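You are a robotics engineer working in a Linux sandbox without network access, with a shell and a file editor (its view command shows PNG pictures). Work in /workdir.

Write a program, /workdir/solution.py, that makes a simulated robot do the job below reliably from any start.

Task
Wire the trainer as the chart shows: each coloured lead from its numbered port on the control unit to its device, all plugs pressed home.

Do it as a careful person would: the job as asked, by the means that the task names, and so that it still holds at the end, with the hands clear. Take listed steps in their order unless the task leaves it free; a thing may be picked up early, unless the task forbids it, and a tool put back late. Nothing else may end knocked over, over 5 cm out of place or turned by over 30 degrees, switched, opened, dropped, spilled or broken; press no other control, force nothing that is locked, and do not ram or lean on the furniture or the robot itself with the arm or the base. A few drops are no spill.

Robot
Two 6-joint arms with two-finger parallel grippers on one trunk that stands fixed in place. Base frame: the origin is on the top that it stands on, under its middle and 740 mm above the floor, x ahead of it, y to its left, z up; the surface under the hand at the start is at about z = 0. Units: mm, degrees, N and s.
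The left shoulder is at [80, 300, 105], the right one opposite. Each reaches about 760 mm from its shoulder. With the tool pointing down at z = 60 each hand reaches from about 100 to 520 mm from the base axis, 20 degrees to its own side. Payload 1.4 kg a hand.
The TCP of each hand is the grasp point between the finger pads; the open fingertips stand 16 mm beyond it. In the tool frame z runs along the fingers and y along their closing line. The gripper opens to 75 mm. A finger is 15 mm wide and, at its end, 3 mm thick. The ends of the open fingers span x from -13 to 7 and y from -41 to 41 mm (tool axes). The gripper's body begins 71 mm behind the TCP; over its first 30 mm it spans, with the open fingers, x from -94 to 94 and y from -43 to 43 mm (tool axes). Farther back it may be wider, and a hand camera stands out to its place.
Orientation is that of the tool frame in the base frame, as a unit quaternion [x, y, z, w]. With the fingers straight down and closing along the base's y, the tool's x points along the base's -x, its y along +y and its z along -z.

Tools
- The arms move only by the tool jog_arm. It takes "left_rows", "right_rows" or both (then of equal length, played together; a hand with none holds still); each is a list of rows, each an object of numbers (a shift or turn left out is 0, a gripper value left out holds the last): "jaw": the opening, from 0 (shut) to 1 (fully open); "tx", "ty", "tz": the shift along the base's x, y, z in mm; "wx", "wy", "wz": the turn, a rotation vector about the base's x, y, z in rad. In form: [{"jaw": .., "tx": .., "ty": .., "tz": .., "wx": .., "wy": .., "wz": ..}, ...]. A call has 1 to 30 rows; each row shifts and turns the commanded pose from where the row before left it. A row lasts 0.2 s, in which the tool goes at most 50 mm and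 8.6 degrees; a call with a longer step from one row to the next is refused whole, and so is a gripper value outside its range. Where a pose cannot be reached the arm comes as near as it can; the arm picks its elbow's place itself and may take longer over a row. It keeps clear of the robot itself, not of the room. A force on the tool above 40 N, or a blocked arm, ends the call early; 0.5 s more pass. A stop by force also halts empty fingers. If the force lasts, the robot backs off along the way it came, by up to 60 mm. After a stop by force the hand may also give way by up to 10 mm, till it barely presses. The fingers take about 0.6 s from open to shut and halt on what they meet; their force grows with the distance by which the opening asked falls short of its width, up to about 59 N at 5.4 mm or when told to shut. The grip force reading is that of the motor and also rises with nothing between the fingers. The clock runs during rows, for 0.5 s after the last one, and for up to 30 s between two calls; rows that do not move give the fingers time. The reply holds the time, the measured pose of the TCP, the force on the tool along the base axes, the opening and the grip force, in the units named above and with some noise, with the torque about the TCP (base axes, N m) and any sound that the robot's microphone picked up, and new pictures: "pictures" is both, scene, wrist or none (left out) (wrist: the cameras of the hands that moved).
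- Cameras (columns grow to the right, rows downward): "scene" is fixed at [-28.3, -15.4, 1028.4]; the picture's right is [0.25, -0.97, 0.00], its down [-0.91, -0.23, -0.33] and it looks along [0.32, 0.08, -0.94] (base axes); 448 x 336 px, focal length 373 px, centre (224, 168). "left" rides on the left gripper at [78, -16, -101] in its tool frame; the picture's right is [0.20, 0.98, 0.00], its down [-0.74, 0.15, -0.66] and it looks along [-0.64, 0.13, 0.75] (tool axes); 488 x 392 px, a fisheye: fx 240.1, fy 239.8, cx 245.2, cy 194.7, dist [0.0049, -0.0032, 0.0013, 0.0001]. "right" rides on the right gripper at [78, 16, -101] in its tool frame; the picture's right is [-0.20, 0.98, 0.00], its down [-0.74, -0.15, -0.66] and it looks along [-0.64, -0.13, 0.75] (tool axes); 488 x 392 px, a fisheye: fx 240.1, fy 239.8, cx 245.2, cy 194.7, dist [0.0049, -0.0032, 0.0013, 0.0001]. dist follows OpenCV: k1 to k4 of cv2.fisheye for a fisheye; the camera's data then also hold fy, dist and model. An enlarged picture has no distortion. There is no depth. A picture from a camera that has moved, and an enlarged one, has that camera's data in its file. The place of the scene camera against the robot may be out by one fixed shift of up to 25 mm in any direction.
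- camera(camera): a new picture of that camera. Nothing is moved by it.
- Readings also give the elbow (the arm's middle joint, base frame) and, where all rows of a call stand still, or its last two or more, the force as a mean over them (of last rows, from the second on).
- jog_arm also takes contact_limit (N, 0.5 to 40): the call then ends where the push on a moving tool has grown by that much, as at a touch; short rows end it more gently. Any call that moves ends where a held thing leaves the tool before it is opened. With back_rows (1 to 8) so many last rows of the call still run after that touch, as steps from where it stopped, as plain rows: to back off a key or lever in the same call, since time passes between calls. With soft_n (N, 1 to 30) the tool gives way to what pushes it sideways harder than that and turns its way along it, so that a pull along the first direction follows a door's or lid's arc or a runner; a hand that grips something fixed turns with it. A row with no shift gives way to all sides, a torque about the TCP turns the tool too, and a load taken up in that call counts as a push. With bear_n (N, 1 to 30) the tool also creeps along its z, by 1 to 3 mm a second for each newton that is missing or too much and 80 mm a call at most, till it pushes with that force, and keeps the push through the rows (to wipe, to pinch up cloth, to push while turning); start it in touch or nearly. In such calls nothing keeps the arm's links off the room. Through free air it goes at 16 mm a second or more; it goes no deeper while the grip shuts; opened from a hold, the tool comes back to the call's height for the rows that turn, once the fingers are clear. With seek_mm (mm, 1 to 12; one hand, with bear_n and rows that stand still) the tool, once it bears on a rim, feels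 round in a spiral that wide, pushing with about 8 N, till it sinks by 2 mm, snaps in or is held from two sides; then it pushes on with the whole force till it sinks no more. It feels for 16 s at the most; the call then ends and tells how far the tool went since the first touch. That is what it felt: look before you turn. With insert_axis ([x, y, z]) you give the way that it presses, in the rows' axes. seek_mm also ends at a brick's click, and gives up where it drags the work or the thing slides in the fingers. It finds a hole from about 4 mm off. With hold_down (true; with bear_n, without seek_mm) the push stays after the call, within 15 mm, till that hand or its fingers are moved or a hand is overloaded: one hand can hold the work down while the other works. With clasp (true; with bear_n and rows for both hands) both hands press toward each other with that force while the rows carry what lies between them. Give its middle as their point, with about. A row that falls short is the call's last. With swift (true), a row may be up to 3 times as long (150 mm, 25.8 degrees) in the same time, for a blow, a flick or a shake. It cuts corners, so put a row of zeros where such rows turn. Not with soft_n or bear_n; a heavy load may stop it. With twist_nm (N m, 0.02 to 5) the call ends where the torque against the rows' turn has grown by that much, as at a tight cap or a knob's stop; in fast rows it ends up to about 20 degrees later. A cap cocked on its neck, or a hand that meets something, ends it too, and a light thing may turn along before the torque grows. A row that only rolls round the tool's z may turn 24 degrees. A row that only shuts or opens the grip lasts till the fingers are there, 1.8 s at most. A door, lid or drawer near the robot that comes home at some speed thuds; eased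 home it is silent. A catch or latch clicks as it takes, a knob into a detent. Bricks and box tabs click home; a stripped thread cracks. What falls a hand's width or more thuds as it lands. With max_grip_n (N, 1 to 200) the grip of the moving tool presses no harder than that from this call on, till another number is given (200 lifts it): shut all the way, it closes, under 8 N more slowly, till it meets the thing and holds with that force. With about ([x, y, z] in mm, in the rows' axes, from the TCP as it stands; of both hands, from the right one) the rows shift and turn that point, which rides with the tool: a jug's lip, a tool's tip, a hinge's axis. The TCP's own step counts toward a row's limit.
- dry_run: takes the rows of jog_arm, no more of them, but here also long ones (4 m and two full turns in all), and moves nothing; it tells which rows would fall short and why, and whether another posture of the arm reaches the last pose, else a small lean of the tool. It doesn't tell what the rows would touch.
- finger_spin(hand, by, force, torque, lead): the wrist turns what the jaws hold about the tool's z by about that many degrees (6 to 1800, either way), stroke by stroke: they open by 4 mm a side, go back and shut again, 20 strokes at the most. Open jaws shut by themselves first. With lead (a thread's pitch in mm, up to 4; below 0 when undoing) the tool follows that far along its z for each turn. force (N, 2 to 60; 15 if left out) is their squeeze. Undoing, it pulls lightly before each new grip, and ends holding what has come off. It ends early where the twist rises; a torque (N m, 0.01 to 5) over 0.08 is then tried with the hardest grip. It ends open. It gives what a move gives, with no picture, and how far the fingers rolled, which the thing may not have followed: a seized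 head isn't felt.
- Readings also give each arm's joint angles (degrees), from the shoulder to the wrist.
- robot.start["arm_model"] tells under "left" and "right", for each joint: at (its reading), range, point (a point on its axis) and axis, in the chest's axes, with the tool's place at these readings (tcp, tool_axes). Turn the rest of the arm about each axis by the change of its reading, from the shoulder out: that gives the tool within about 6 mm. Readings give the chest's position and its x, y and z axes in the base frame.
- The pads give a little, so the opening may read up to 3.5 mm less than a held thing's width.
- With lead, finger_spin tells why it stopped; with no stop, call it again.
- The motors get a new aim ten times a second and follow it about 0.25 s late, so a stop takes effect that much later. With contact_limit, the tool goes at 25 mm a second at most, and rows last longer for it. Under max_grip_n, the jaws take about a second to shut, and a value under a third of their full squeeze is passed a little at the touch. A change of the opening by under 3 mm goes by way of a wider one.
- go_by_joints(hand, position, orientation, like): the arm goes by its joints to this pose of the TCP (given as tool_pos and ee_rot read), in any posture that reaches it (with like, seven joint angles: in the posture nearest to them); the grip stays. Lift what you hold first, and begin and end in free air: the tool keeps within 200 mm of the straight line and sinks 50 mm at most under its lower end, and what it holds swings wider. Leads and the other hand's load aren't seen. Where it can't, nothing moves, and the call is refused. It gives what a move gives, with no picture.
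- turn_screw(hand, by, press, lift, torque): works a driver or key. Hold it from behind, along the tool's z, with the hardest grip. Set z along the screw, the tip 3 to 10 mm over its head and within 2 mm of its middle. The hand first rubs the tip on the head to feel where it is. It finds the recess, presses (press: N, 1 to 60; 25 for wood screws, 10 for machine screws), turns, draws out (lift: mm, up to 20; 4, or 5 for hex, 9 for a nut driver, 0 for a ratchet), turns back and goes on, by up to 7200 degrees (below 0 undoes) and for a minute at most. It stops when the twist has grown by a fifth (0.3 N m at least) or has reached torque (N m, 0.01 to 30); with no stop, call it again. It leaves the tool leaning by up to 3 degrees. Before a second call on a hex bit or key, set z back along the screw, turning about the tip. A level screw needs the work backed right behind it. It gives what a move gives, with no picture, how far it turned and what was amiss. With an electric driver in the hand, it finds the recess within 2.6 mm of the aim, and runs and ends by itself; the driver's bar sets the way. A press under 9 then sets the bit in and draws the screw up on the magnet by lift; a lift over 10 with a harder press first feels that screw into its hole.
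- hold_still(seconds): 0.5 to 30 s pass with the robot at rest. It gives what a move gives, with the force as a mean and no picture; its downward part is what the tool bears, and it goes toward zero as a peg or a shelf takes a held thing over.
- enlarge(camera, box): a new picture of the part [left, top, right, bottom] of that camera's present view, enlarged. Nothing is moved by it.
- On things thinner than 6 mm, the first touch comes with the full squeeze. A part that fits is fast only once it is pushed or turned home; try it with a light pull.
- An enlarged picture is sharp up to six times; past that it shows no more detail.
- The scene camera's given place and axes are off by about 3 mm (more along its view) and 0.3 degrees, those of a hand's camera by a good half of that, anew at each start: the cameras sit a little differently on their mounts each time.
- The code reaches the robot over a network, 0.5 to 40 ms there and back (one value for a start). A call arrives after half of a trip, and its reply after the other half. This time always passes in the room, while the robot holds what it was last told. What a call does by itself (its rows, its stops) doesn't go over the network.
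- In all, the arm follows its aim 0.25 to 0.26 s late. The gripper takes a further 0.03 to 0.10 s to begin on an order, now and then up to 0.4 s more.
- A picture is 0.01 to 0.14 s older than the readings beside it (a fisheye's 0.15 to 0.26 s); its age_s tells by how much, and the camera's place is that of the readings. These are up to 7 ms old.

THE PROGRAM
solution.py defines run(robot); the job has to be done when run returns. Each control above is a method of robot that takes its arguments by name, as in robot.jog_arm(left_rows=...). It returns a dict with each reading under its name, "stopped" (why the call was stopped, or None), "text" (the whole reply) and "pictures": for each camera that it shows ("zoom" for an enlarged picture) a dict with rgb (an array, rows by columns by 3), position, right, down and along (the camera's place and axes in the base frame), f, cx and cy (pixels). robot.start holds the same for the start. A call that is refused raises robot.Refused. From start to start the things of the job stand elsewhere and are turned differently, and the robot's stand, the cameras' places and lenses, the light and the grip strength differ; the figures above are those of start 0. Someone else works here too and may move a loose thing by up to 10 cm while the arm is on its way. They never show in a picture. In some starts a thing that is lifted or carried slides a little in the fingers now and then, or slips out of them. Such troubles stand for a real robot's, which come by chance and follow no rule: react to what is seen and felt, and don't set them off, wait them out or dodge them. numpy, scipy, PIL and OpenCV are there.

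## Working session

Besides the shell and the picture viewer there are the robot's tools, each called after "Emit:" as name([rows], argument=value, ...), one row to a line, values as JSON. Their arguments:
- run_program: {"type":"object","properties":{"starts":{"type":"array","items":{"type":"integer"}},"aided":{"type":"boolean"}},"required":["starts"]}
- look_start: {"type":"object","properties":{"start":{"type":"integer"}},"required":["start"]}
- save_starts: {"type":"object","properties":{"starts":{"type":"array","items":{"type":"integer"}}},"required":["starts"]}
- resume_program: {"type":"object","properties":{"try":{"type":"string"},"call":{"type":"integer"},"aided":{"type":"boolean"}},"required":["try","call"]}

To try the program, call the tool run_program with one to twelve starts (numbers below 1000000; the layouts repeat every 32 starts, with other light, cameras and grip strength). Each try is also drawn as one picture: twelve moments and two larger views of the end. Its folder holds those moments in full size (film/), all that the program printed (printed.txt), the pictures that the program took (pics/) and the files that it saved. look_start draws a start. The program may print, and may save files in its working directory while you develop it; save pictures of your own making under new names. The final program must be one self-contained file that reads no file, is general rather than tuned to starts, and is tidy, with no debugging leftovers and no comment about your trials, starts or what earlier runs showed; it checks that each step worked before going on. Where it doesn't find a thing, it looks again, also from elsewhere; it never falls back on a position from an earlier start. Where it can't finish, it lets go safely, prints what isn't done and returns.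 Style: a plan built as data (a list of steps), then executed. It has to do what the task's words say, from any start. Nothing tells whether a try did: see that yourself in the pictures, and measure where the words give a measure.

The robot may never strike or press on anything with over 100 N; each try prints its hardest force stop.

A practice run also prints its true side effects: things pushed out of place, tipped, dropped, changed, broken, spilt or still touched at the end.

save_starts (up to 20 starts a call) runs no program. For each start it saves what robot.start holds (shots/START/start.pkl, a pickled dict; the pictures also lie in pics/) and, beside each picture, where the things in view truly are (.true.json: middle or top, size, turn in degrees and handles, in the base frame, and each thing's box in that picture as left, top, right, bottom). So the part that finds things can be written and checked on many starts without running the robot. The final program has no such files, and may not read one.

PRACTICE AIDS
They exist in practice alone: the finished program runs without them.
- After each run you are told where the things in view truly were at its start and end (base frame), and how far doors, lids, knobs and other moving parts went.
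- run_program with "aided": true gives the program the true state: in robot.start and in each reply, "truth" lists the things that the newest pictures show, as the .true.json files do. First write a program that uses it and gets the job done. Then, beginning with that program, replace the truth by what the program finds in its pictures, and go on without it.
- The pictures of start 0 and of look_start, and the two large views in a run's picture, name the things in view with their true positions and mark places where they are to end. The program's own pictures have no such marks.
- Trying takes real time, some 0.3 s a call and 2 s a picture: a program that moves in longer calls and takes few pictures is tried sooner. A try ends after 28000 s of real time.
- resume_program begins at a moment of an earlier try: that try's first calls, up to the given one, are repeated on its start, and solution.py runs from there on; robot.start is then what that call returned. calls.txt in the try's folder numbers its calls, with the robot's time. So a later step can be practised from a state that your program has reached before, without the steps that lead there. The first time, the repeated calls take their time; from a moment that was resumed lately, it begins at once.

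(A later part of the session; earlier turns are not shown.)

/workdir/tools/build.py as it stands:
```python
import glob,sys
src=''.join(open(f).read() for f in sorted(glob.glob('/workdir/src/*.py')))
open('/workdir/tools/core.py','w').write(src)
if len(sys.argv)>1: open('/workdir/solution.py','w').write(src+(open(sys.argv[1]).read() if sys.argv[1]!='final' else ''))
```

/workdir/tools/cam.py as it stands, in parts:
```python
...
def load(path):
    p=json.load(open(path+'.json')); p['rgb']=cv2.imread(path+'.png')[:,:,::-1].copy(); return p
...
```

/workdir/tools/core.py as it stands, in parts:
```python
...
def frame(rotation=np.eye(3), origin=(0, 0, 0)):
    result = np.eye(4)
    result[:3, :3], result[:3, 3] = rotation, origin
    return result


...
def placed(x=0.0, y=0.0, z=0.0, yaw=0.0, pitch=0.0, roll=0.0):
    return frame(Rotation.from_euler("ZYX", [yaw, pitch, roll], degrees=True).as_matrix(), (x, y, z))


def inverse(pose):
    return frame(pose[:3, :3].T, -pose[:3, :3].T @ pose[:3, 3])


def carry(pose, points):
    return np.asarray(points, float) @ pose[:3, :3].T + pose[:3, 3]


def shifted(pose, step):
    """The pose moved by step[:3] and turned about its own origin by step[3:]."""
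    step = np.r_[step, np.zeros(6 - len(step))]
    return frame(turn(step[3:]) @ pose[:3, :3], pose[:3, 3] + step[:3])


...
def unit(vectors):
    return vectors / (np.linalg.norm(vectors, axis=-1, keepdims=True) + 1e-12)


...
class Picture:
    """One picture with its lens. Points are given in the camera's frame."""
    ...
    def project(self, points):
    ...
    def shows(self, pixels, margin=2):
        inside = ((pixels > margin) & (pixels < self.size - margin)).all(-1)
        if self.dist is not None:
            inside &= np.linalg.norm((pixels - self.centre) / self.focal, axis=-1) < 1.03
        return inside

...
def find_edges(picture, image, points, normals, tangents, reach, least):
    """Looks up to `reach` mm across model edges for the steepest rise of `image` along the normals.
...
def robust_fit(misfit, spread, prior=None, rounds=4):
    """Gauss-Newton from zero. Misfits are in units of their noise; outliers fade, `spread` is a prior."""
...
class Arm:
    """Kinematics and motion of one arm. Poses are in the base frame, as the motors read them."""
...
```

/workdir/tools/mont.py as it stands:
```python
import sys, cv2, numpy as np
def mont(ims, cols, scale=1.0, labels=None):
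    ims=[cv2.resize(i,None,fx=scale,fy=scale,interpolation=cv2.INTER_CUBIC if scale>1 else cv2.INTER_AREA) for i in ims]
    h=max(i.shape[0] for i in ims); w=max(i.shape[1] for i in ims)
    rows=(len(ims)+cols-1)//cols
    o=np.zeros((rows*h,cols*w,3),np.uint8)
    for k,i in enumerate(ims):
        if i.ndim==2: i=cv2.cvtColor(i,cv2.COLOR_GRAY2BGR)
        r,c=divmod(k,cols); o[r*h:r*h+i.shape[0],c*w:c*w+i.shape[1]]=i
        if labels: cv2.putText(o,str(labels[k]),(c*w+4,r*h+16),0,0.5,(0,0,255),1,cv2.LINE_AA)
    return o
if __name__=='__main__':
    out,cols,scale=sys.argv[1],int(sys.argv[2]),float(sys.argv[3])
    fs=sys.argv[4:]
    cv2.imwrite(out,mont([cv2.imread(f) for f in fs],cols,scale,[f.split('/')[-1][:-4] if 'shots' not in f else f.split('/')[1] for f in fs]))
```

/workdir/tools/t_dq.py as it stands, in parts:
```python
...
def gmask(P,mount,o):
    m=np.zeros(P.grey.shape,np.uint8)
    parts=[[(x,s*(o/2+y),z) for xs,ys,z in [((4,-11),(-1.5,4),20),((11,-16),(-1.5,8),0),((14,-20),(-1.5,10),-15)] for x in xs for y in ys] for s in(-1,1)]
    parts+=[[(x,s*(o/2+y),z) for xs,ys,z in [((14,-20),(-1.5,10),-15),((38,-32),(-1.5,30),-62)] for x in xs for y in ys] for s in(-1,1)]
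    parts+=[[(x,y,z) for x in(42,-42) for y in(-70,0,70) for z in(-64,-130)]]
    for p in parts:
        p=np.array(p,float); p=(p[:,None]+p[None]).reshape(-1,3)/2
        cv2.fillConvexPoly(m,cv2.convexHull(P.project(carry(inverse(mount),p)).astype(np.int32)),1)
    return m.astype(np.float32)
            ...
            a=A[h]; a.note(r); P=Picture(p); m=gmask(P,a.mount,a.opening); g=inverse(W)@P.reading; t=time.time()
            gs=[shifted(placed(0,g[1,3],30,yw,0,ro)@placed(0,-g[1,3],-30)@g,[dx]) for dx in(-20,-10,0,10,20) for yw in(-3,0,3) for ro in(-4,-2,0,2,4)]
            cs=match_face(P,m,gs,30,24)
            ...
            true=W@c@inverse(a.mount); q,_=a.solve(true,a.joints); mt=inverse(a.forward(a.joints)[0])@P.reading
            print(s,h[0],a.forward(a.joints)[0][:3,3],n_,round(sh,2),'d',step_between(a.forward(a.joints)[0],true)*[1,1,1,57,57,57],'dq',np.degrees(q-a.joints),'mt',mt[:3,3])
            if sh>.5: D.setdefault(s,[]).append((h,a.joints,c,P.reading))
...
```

View /workdir/view/a.png

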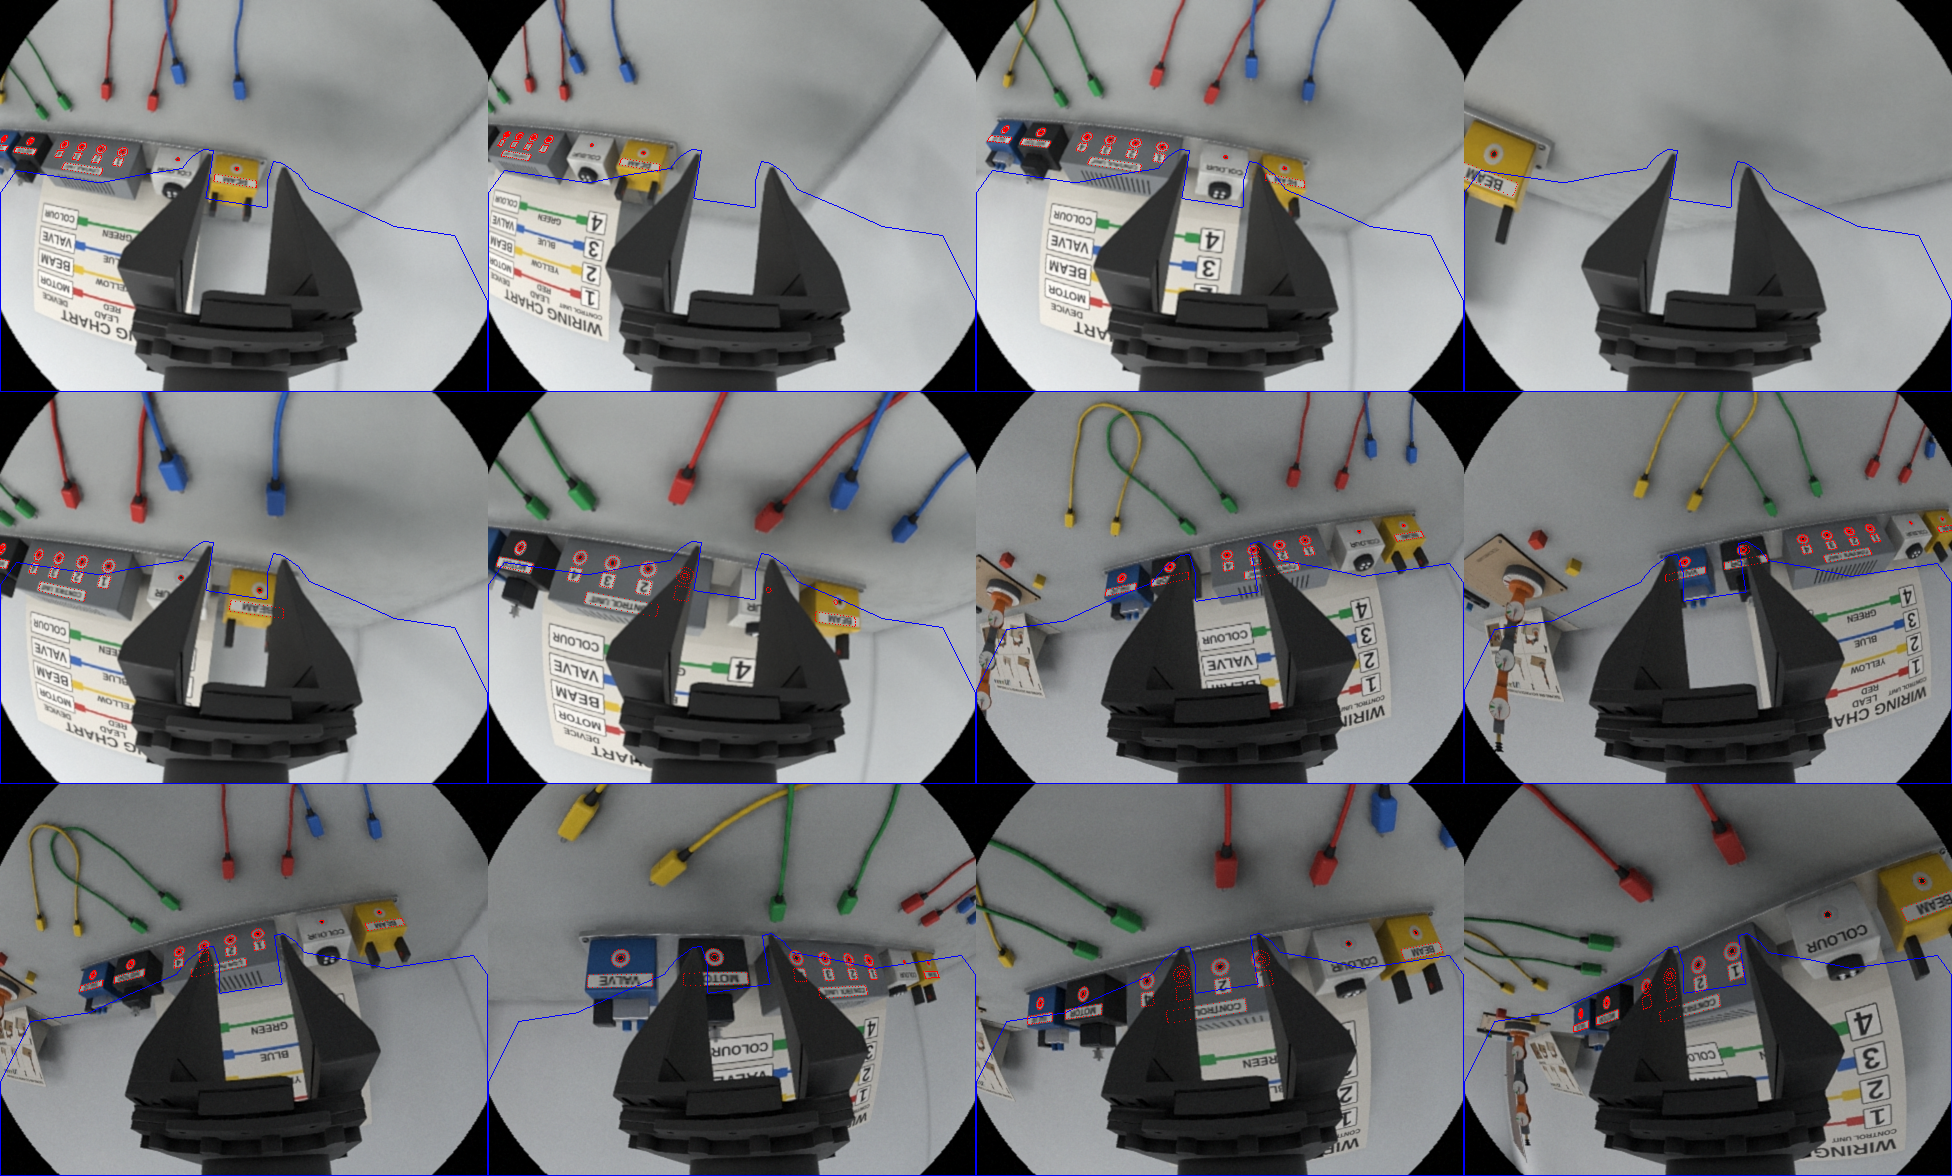

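```bash
cd /workdir; cat > /tmp/f.py <<'EOF'
import sys,pickle; sys.path.insert(0,'tools')
from core import *; from mont import mont
from scipy.optimize import least_squares
np.set_printoptions(precision=1,suppress=True,linewidth=200)
log=pickle.load(open('runs/006_start0/log.pkl','rb'))
class R: start=log[0][2]
a=Arm(R,'left'); Z=[Picture(r['pictures']['zoom']) for n,kw,r in log[:15] if n=='enlarge']; O=[75.1,40,15.2,0]
pts={'big corner':(-1,[(0,240,287),(2,288,292),(4,321,296)]),'big up':(-1,[(0,247,272),(2,293,276),(4,324,281),(7,90,468)]),
'big kink':(-1,[(1,129,851-634),(5,852-634,864-634),(7,1546-1268,876-634)]),'big tip':(-1,[(1,192,755-634),(5,900-634,768-634),(7,1584-1268,777-634)]),
'big padtip':(-1,[(1,202,759-634),(5,911-634,773-634)]),'big notch':(-1,[(1,94,1104-634),(5,851-634,1119-634),(7,1565-1268,1129-634)]),
'small tip':(1,[(3,445,799-634),(5,1008-634,787-634),(7,1594-1268,779-634)]),'small kink':(1,[(3,505,910-634),(5,1058-634,896-634),(7,1634-1268,886-634)]),
'small far':(1,[(3,417,850-634),(5,985-634,838-634)]),
'small up':(1,[(0,515,296),(2,479,294),(4,454,293),(5,1222-634,1132-634),(7,1783-1268,1118-634)]),'small corner':(1,[(0,533,336),(2,496,335),(4,470,333)]),'small notch':(1,[(3,545,1158-634),(5,1063-634,1144-634),(7,1618-1268,1135-634)])}
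Z2={0:(Z[0],75.1),2:(Z[2],40),4:(Z[4],15.2),1:(Z[3],40),3:(Z[3],40),5:(Z[5],15.2),7:(Z[7],0)}
for n,(s,obs) in pts.items():
    def res(x): return np.concatenate([Z2[k][0].project(carry(inverse(a.mount),[x[0],s*(Z2[k][1]/2+x[1]),x[2]]))-np.array([u,v])/1.3 for k,u,v in obs])
    r=least_squares(res,[0,5,-20]); print(n,r.x,abs(r.fun).max())
EOF
python3 /tmp/f.py
```

```text
big corner [  4.3  25.1 -60.3] 0.27304595428913103
big up [  8.3  24.5 -55.1] 1.5124565609653189
big kink [  7.3   7.9 -14.8] 2.1327205377760947
big tip [ 7.2  2.6 12. ] 1.7442585559571455
big padtip [ 5.3  0.9 14.3] 0.25422763907928925
big notch [  6.9   4.3 -54.3] 2.2349015010011613
small tip [ 7.5 -0.6 11.6] 1.105150984403906
small kink [  8.3   4.7 -15.6] 2.2336779335018377
small far [-7.5 -0.5 17.6] 0.3243932659268012
small up [ 10.2  18.2 -52.6] 3.92651887692611
small corner [  2.9  22.7 -68.7] 1.3075744979366846
small notch [ 10.    0.6 -56.4] 1.695875279013194
```

```bash
cd /workdir; python3 - <<'EOF'
s=open('tools/t_dq.py').read()
a=s.index("    parts=[["); b=s.index("    for p in parts")
s=s[:a]+'''    L=[((7,-11),5,19),((10,-28),9,-14),((10,-48),28,-54),((10,-48),28,-75)]
    parts=[[(x,s*(o/2+y),z) for xs,t,z in L[k:k+2] for x in xs for y in (-2,t)] for s in(-1,1) for k in range(3)]
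    parts+=[[(x,y,z) for x in(8,-90) for y in(-48,48) for z in(-60,-130)]]
'''+s[b:]
s=s.replace("for dx in(-20,-10,0,10,20) for yw in(-3,0,3) for ro in(-4,-2,0,2,4)","for dx in(-10,5,20) for yw in(-3,0,3) for ro in(-4,-2,0,2,4)").replace(",'mt',mt[:3,3]","")
open('tools/t_dq.py','w').write(s)
EOF
time python3 tools/t_dq.py > /tmp/o.txt; awk 'NR%3==0' /tmp/o.txt; awk '{print $(NF-0)}' /dev/null; grep -c . /tmp/o.txt; python3 - <<'EOF'
import re
print(sorted(float(re.search(r'\] \d+ ([\d.]+) d',l).group(1)) for l in open('/tmp/o.txt')))
EOF
```

```text
0 l [300.3  26.7 220.8] 418 0.73 d [ 15.8   6.8 -12.1   2.9   0.9   1.5] dq [-2.   3.3 -1.8  1.   1.1 -0.8]
0 l [349.8 -17.6  94.3] 293 0.73 d [ 20.5   9.9 -13.6   2.9   1.2   1.4] dq [-2.7  4.3 -3.5  1.5  0.5 -1.6]
0 l [372.4  71.7  76.7] 301 0.77 d [ 18.1   8.7 -11.9   2.    2.3   1.4] dq [-2.7  5.  -4.2  1.9 -0.4 -1.3]
0 l [356.4 249.1  83.8] 114 0.86 d [ 13.8   1.4 -11.5  -0.1   2.1   0.8] dq [-1.3  5.2 -2.7 -0.6 -0.8 -0.3]
0 l [379.5 153.3  76.2] 286 0.79 d [ 15.6   4.9 -11.2   1.1   2.9   1.3] dq [-2.   5.7 -4.4  1.8 -0.6 -0.5]
0 l [381.9 278.4  99. ] 215 0.78 d [ 13.3  -3.6 -11.3  -0.5   3.    1.2] dq [ 0.3  5.9 -3.9  0.9  0.   1.6]
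0 l [376.5 315.5  51.1] 97 0.8 d [ 13.   -5.4 -11.2  -1.    3.2   1.3] dq [ 0.9  6.3 -4.5  1.4  0.3  2.3]
0 r [ 269.1 -300.7  220.5] 422 0.85 d [17.8 -6.5 -7.  -2.8  1.3  2.5] dq [ 0.4  4.1 -1.3 -1.5  2.  -2.9]
0 r [359.1 -59.3  94.4] 420 0.87 d [ 20.2 -12.   -5.4  -4.3  -0.5   1.9] dq [-2.1  3.2 -2.5  0.   1.7 -5.4]
0 r [331.9  25.4  63.5] 327 0.8 d [ 22.3 -12.2  -5.5  -4.3  -1.2   2. ] dq [-2.2  2.5 -2.1 -0.1  2.2 -5.6]
0 r [377.4 -95.3  79.9] 408 0.84 d [ 19.3 -11.8  -5.2  -4.2   0.1   1.8] dq [-2.   3.7 -3.4  0.7  1.4 -5.1]
0 r [ 329.3 -122.    87.3] 394 0.82 d [ 20.  -11.7  -4.8  -4.2   0.1   1.8] dq [-2.5  3.8 -2.7 -0.3  1.3 -5.6]
0 r [324.3 -84.6  62.4] 330 0.79 d [ 21.3 -13.1  -4.6  -4.3   0.1   1.9] dq [-2.9  3.5 -2.7  0.   1.2 -6.1]
0 r [ 295.9 -146.9   57.6] 256 0.85 d [ 19.6 -13.   -5.   -4.   -0.1   2.5] dq [-3.   2.9 -1.2 -2.5  1.8 -6.9]
5 l [265.1 155.5 217.3] 349 0.72 d [  2.6  10.6 -15.2  -0.   -0.1  -1. ] dq [-2.5 -2.3  5.6 -4.1 -1.  -3.4]
5 l [341.7 316.3  57.9] 33 0.85 d [ 19.2   9.1 -12.   -1.2   0.2  -3.1] dq [-3.4  5.  -1.2 -4.9 -4.  -5.4]
5 l [322.6 256.9  64.6] 128 0.74 d [  2.8   6.2 -11.5  -0.5   0.2  -0.7] dq [-2.2  1.2  1.9 -3.2 -1.9 -2.3]
5 l [392.7 237.2  75.3] 257 0.76 d [  6.2   4.7 -10.1  -0.5   0.9  -0.9] dq [-1.6  2.4 -0.3 -1.3 -1.8 -1.9]
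5 l [292.9 166.9  73.9] 280 0.73 d [  5.7   8.8 -10.    0.2   1.3  -0.3] dq [-3.   1.3  1.1 -2.1 -1.9 -3. ]
5 l [307.6 263.6  90.9] 46 0.72 d [ 15.   13.9 -16.3  -1.2  -0.6  -3.8] dq [-6.1  2.1  2.9 -7.7 -5.7 -8.5]
5 l [314.8 -21.8  87.3] 253 0.64 d [  6.   12.6 -20.2   1.2  -1.6  -0.7] dq [-1.  -1.   6.4 -6.3  1.3 -2.5]
5 l [384.9 128.4  84. ] 284 0.67 d [ 6.1  8.7 -9.3  0.2  1.2 -0.5] dq [-2.1  1.8 -0.2 -0.3 -1.6 -2.1]
5 r [298.8 -29.3 218.7] 355 0.71 d [  2.3   6.6 -16.6  -0.1  -2.3  -2.5] dq [ 1.4 -1.3  6.  -5.2  2.8  3.5]
5 r [380.    6.8 100.3] 243 0.72 d [ 10.1   2.2 -10.7   0.1  -1.3  -2.3] dq [-0.4  1.8 -0.2 -1.7  1.3  2. ]
5 r [ 301.4 -196.8   68.3] 168 0.73 d [ 8.8  4.5 -8.3  0.7 -0.5 -1.9] dq [-0.   2.5  0.3 -3.1  0.5  1.9]
5 r [398.7 -57.4  62.6] 185 0.83 d [10.5  0.7 -8.   0.2 -0.6 -2.3] dq [-0.7  2.2 -1.4 -0.6  0.6  1.7]
5 r [ 354.3 -272.6   88.5] 315 0.73 d [ 9.   6.5 -7.3  1.1 -0.  -2.1] dq [ 0.8  2.5 -0.4 -2.   0.5  3.1]
5 r [ 396.3 -249.7   96.6] 344 0.7 d [ 7.8  7.1 -7.3  1.2 -0.1 -2.2] dq [ 0.8  1.8  0.1 -2.5  0.5  3.2]
5 r [ 345.2 -253.6   62.9] 263 0.68 d [10.3  5.4 -6.1  1.1  0.4 -1.8] dq [ 0.2  3.3 -1.4 -1.4 -0.1  2.4]
88
[0.62, 0.62, 0.64, 0.67, 0.67, 0.67, 0.67, 0.68, 0.68, 0.68, 0.68, 0.7, 0.7, 0.7, 0.7, 0.7, 0.7, 0.7, 0.71, 0.71, 0.71, 0.72, 0.72, 0.72, 0.72, 0.72, 0.72, 0.72, 0.72, 0.72, 0.72, 0.73, 0.73, 0.73, 0.73, 0.73, 0.73, 0.73, 0.73, 0.74, 0.74, 0.74, 0.75, 0.76, 0.76, 0.76, 0.77, 0.77, 0.77, 0.78, 0.78, 0.79, 0.79, 0.79, 0.79, 0.79, 0.79, 0.8, 0.8, 0.8, 0.8, 0.8, 0.8, 0.81, 0.81, 0.81, 0.81, 0.81, 0.81, 0.82, 0.82, 0.82, 0.82, 0.82, 0.83, 0.83, 0.84, 0.84, 0.84, 0.85, 0.85, 0.85, 0.86, 0.86, 0.87, 0.87, 0.88, 0.89]
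real	0m52.096s
user	0m52.006s
sys	0m0.264s
```

View /workdir/view/a.png

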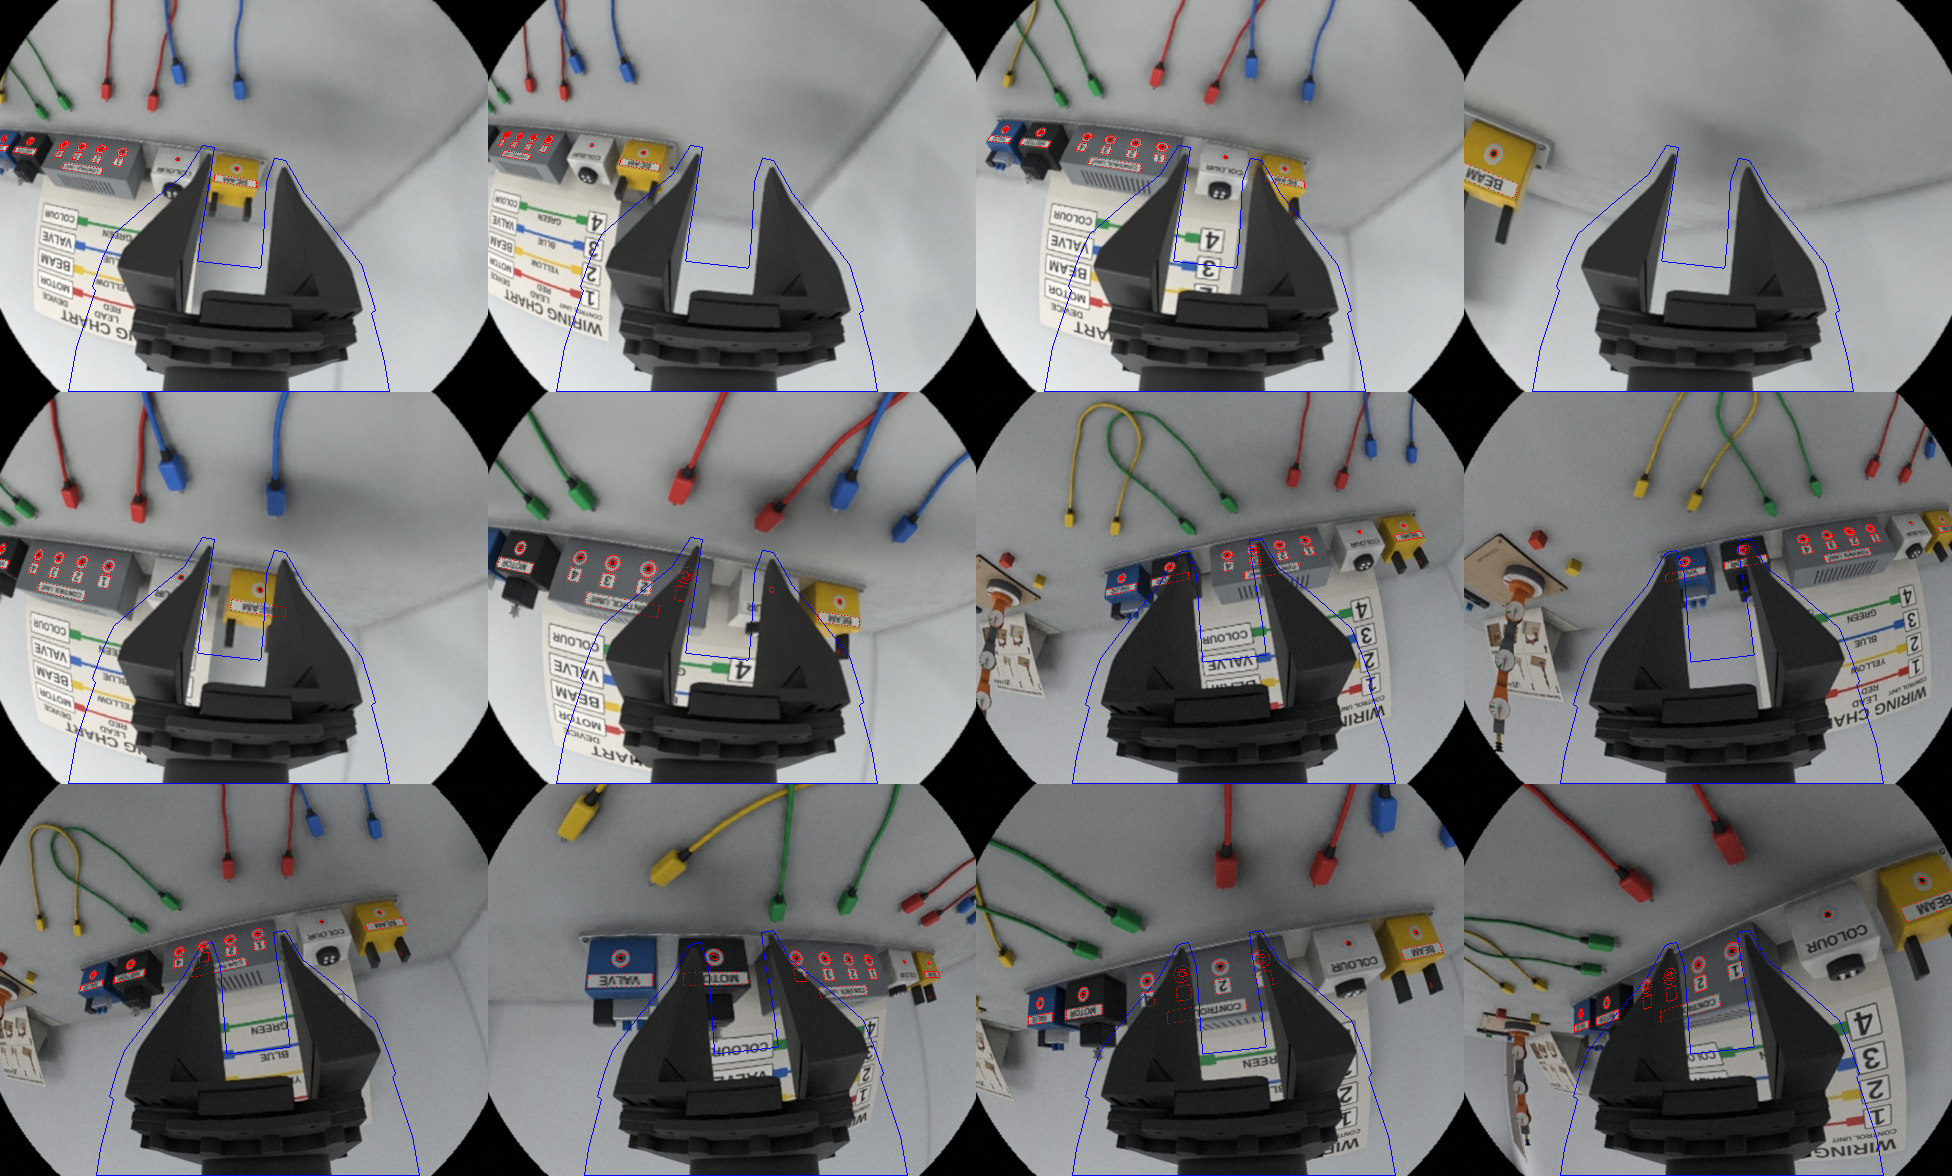

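```bash
cd /workdir
cat > src/d_plug.py <<'EOF'


# ---------------------------------------------------------------- plugs

HUES = {"red": 2.0, "yellow": 47.0, "green": 135.0, "blue": 218.0}
BODY_HALF, BODY_LENGTH, BODY_ROUND = 7.5, 32.0, 2.5
PIN_LENGTH, BOOT_LENGTH = 12.0, 12.0


def body_points(half=BODY_HALF, length=BODY_LENGTH, rounding=BODY_ROUND):
    """The surface of a plug's body. A plug's frame lies in the body's middle, with x along the pin."""
    ways = unit(np.array(list(itertools.product((0, 0.5, 1), repeat=3))[1:]))
    corner = np.array([length / 2, half, half]) - rounding + rounding * np.unique(ways.round(6), axis=0)
    return np.vstack([corner * signs for signs in itertools.product((-1, 1), repeat=3)])


def round_points(*rings):
    """The surface of a round part of a plug, from pairs of x and radius."""
    angles = np.arange(24) * np.pi / 12
    return np.vstack([np.c_[np.full(24, x), radius * np.cos(angles), radius * np.sin(angles)] for x, radius in rings])


def likeness(picture, colour):
    """How much of a lead's colour each pixel has, whatever its shade: from 0 to about 1."""
    hue, _, value = cv2.split(cv2.cvtColor(picture.rgb, cv2.COLOR_RGB2HSV))
    chroma = value - picture.rgb.min(2)
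    off = abs((hue - HUES[colour] + 180) % 360 - 180)
    return cv2.GaussianBlur(np.clip(chroma / (value + 25) / 0.5, 0, 1) * np.clip((30 - off) / 12, 0, 1), (0, 0), 0.7)


def outline(picture, pose, surface, spacing=1.0):
    """Points of a convex part's outline as seen in `pose`, with inward normals and tangents, in its own frame."""
    order = cv2.convexHull(picture.project(carry(pose, surface)).astype(np.float32), returnPoints=False)[:, 0]
    corners = surface[np.r_[order, order[0]]]
    sight = unit(corners - inverse(pose)[:3, 3])
    run = np.r_[0, np.cumsum(np.linalg.norm(np.cross(np.diff(corners, axis=0), sight[1:]), axis=1) + 1e-6)]
    stops = np.arange(0, run[-1], spacing)
    side = np.searchsorted(run, stops, "right") - 1
    tangents = np.diff(corners, axis=0)[side]
    points = corners[side] + tangents * ((stops - run[side]) / np.diff(run)[side])[:, None]
    normals = unit(np.cross(tangents, sight[side]))
    normals *= np.sign(((surface.mean(0) - points) * normals).sum(1))[:, None]
    return points, normals, np.cross(sight[side], normals)
EOF
python3 tools/build.py; cat > /tmp/f.py <<'EOF'
import sys,pickle; sys.path.insert(0,'tools')
from core import *; from mont import mont; import cam
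from scipy.optimize import least_squares
np.set_printoptions(precision=2,suppress=True,linewidth=200)
m,G=pickle.load(open('view/ba.pkl','rb'))
V=[(Picture(w),frame(R,t*46/45+[0,0,30])) for ps,R,t,w in G]
plugs={'blue':[(-84,222.5,7),(-74,149,7)],'red':[(-71,104,14),(-66,25,14)],'green':[(-69,-100,-33),(-109,-170,-36)],'yellow':[(-67,-225,23)]}
truth={'blue':[(365,271),(376,192)],'red':[(379,145),(385,65)],'green':[(384,-62),(343,-131)],'yellow':[(386,-184)]}
L=[(c,np.array([x,y,7.5,yaw,0.]),truth[c][i]) for c in plugs for i,(x,y,yaw) in enumerate(plugs[c])]
dims=np.array([7.5,32,2.5]); LK={(k,c):likeness(V[k][0],c) for k in range(6) for c in plugs}
for reach in(6,4,3,2,1,1,.7):
    M=[]; S=body_points(*dims)
    for j,(c,x,_) in enumerate(L):
        for k,(P,C) in enumerate(V):
            T=inverse(C)@placed(*x[:4]); u=P.project(T[None,:3,3])
            if not P.shows(u,25)[0]: continue
            pts,n,t=outline(P,T,S); px,ac,sc,ok=find_edges(P,LK[k,c],carry(T,pts),n@T[:3,:3].T,t@T[:3,:3].T,reach,.08)
            sg=np.sign(pts); core=np.clip(pts,-(np.array([dims[1]/2,dims[0],dims[0]])-dims[2]),np.array([dims[1]/2,dims[0],dims[0]])-dims[2])
            M.append((j,k,(core/(np.array([dims[1]/2,dims[0],dims[0]])-dims[2]))[ok],((pts-core)/dims[2])[ok],px[ok],ac[ok]))
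    def res(z):
        d=z[:3] if reach<2 else dims; h=np.array([d[1]/2,d[0],d[0]])-d[2]
        return np.concatenate([((V[k][0].project(carry(inverse(V[k][1])@placed(*z[3+4*j:7+4*j]),a*h+b*d[2]))-px)*ac).sum(1) for j,k,a,b,px,ac in M])
    s=least_squares(res,np.r_[dims,np.concatenate([x[:4] for c,x,_ in L])],loss='cauchy',f_scale=reach*.4)
    if reach<2: dims=s.x[:3]
    L=[(c,s.x[3+4*j:7+4*j],t) for j,(c,x,t) in enumerate(L)]
print(dims,np.median(abs(s.fun)))
for c,x,t in L: print(c,x,np.array(t)-x[:2])
# close-up
d=cam.load('runs/004_start0/pics/004_zoom'); P=Picture(d); T=inverse(P.reading)@placed(364,271,7.5,7); lk=likeness(P,'blue')
ray=np.array([(243-P.centre[0])/P.focal[0],(282-P.centre[1])/P.focal[0],1]); T[:3,3]=ray/np.linalg.norm(ray)*np.linalg.norm(T[:3,3])
for reach in(4,3,2,1,.7,.5):
    pts,n,t=outline(P,T,body_points(*dims),.5); px,ac,sc,ok=find_edges(P,lk,carry(T,pts),n@T[:3,:3].T,t@T[:3,:3].T,reach,.03)
    x,r,_=robust_fit(lambda s:((P.project(carry(shifted(T,s),pts[ok]))-px[ok])*ac[ok]).sum(1)/(reach*1.5),np.array([5,5,5,.03,.03,.03])); T=shifted(T,x)
im=cv2.resize(d['rgb'][:,:,::-1],None,fx=2,fy=2,interpolation=cv2.INTER_CUBIC); h=dims[1]/2
for S in(body_points(*dims),round_points((h,2.5),(h+10,2.5),(h+12,1.5)),round_points((-h,4.5),(-h-12,3))):
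    for u in P.project(carry(T,outline(P,T,S,.5)[0])): cv2.circle(im,tuple((u*2).astype(int)),1,(0,0,255),-1)
cv2.imwrite('view/a.png',im[100:,250:700]); print(T[:3,3],np.linalg.norm(T[:3,3]))
EOF
python3 /tmp/f.py
```

```text
[ 7.76 30.23  3.61] 0.3217442397296763
blue [-78.49 226.99   2.97   8.2 ] [443.49  44.01]
blue [-68.53 147.33   3.44   7.98] [444.53  44.67]
red [-65.93  99.9    3.95  14.4 ] [444.93  45.1 ]
red [-58.79  20.49   3.7   14.77] [443.79  44.51]
green [ -59.81 -107.35    3.54  -33.15] [443.81  45.35]
green [-101.69 -175.43    3.71  -36.13] [444.69  44.43]
yellow [ -57.82 -228.95    3.96   24.9 ] [443.82  44.95]
[ -15.31 -105.92  198.72] 225.7056456213764
```

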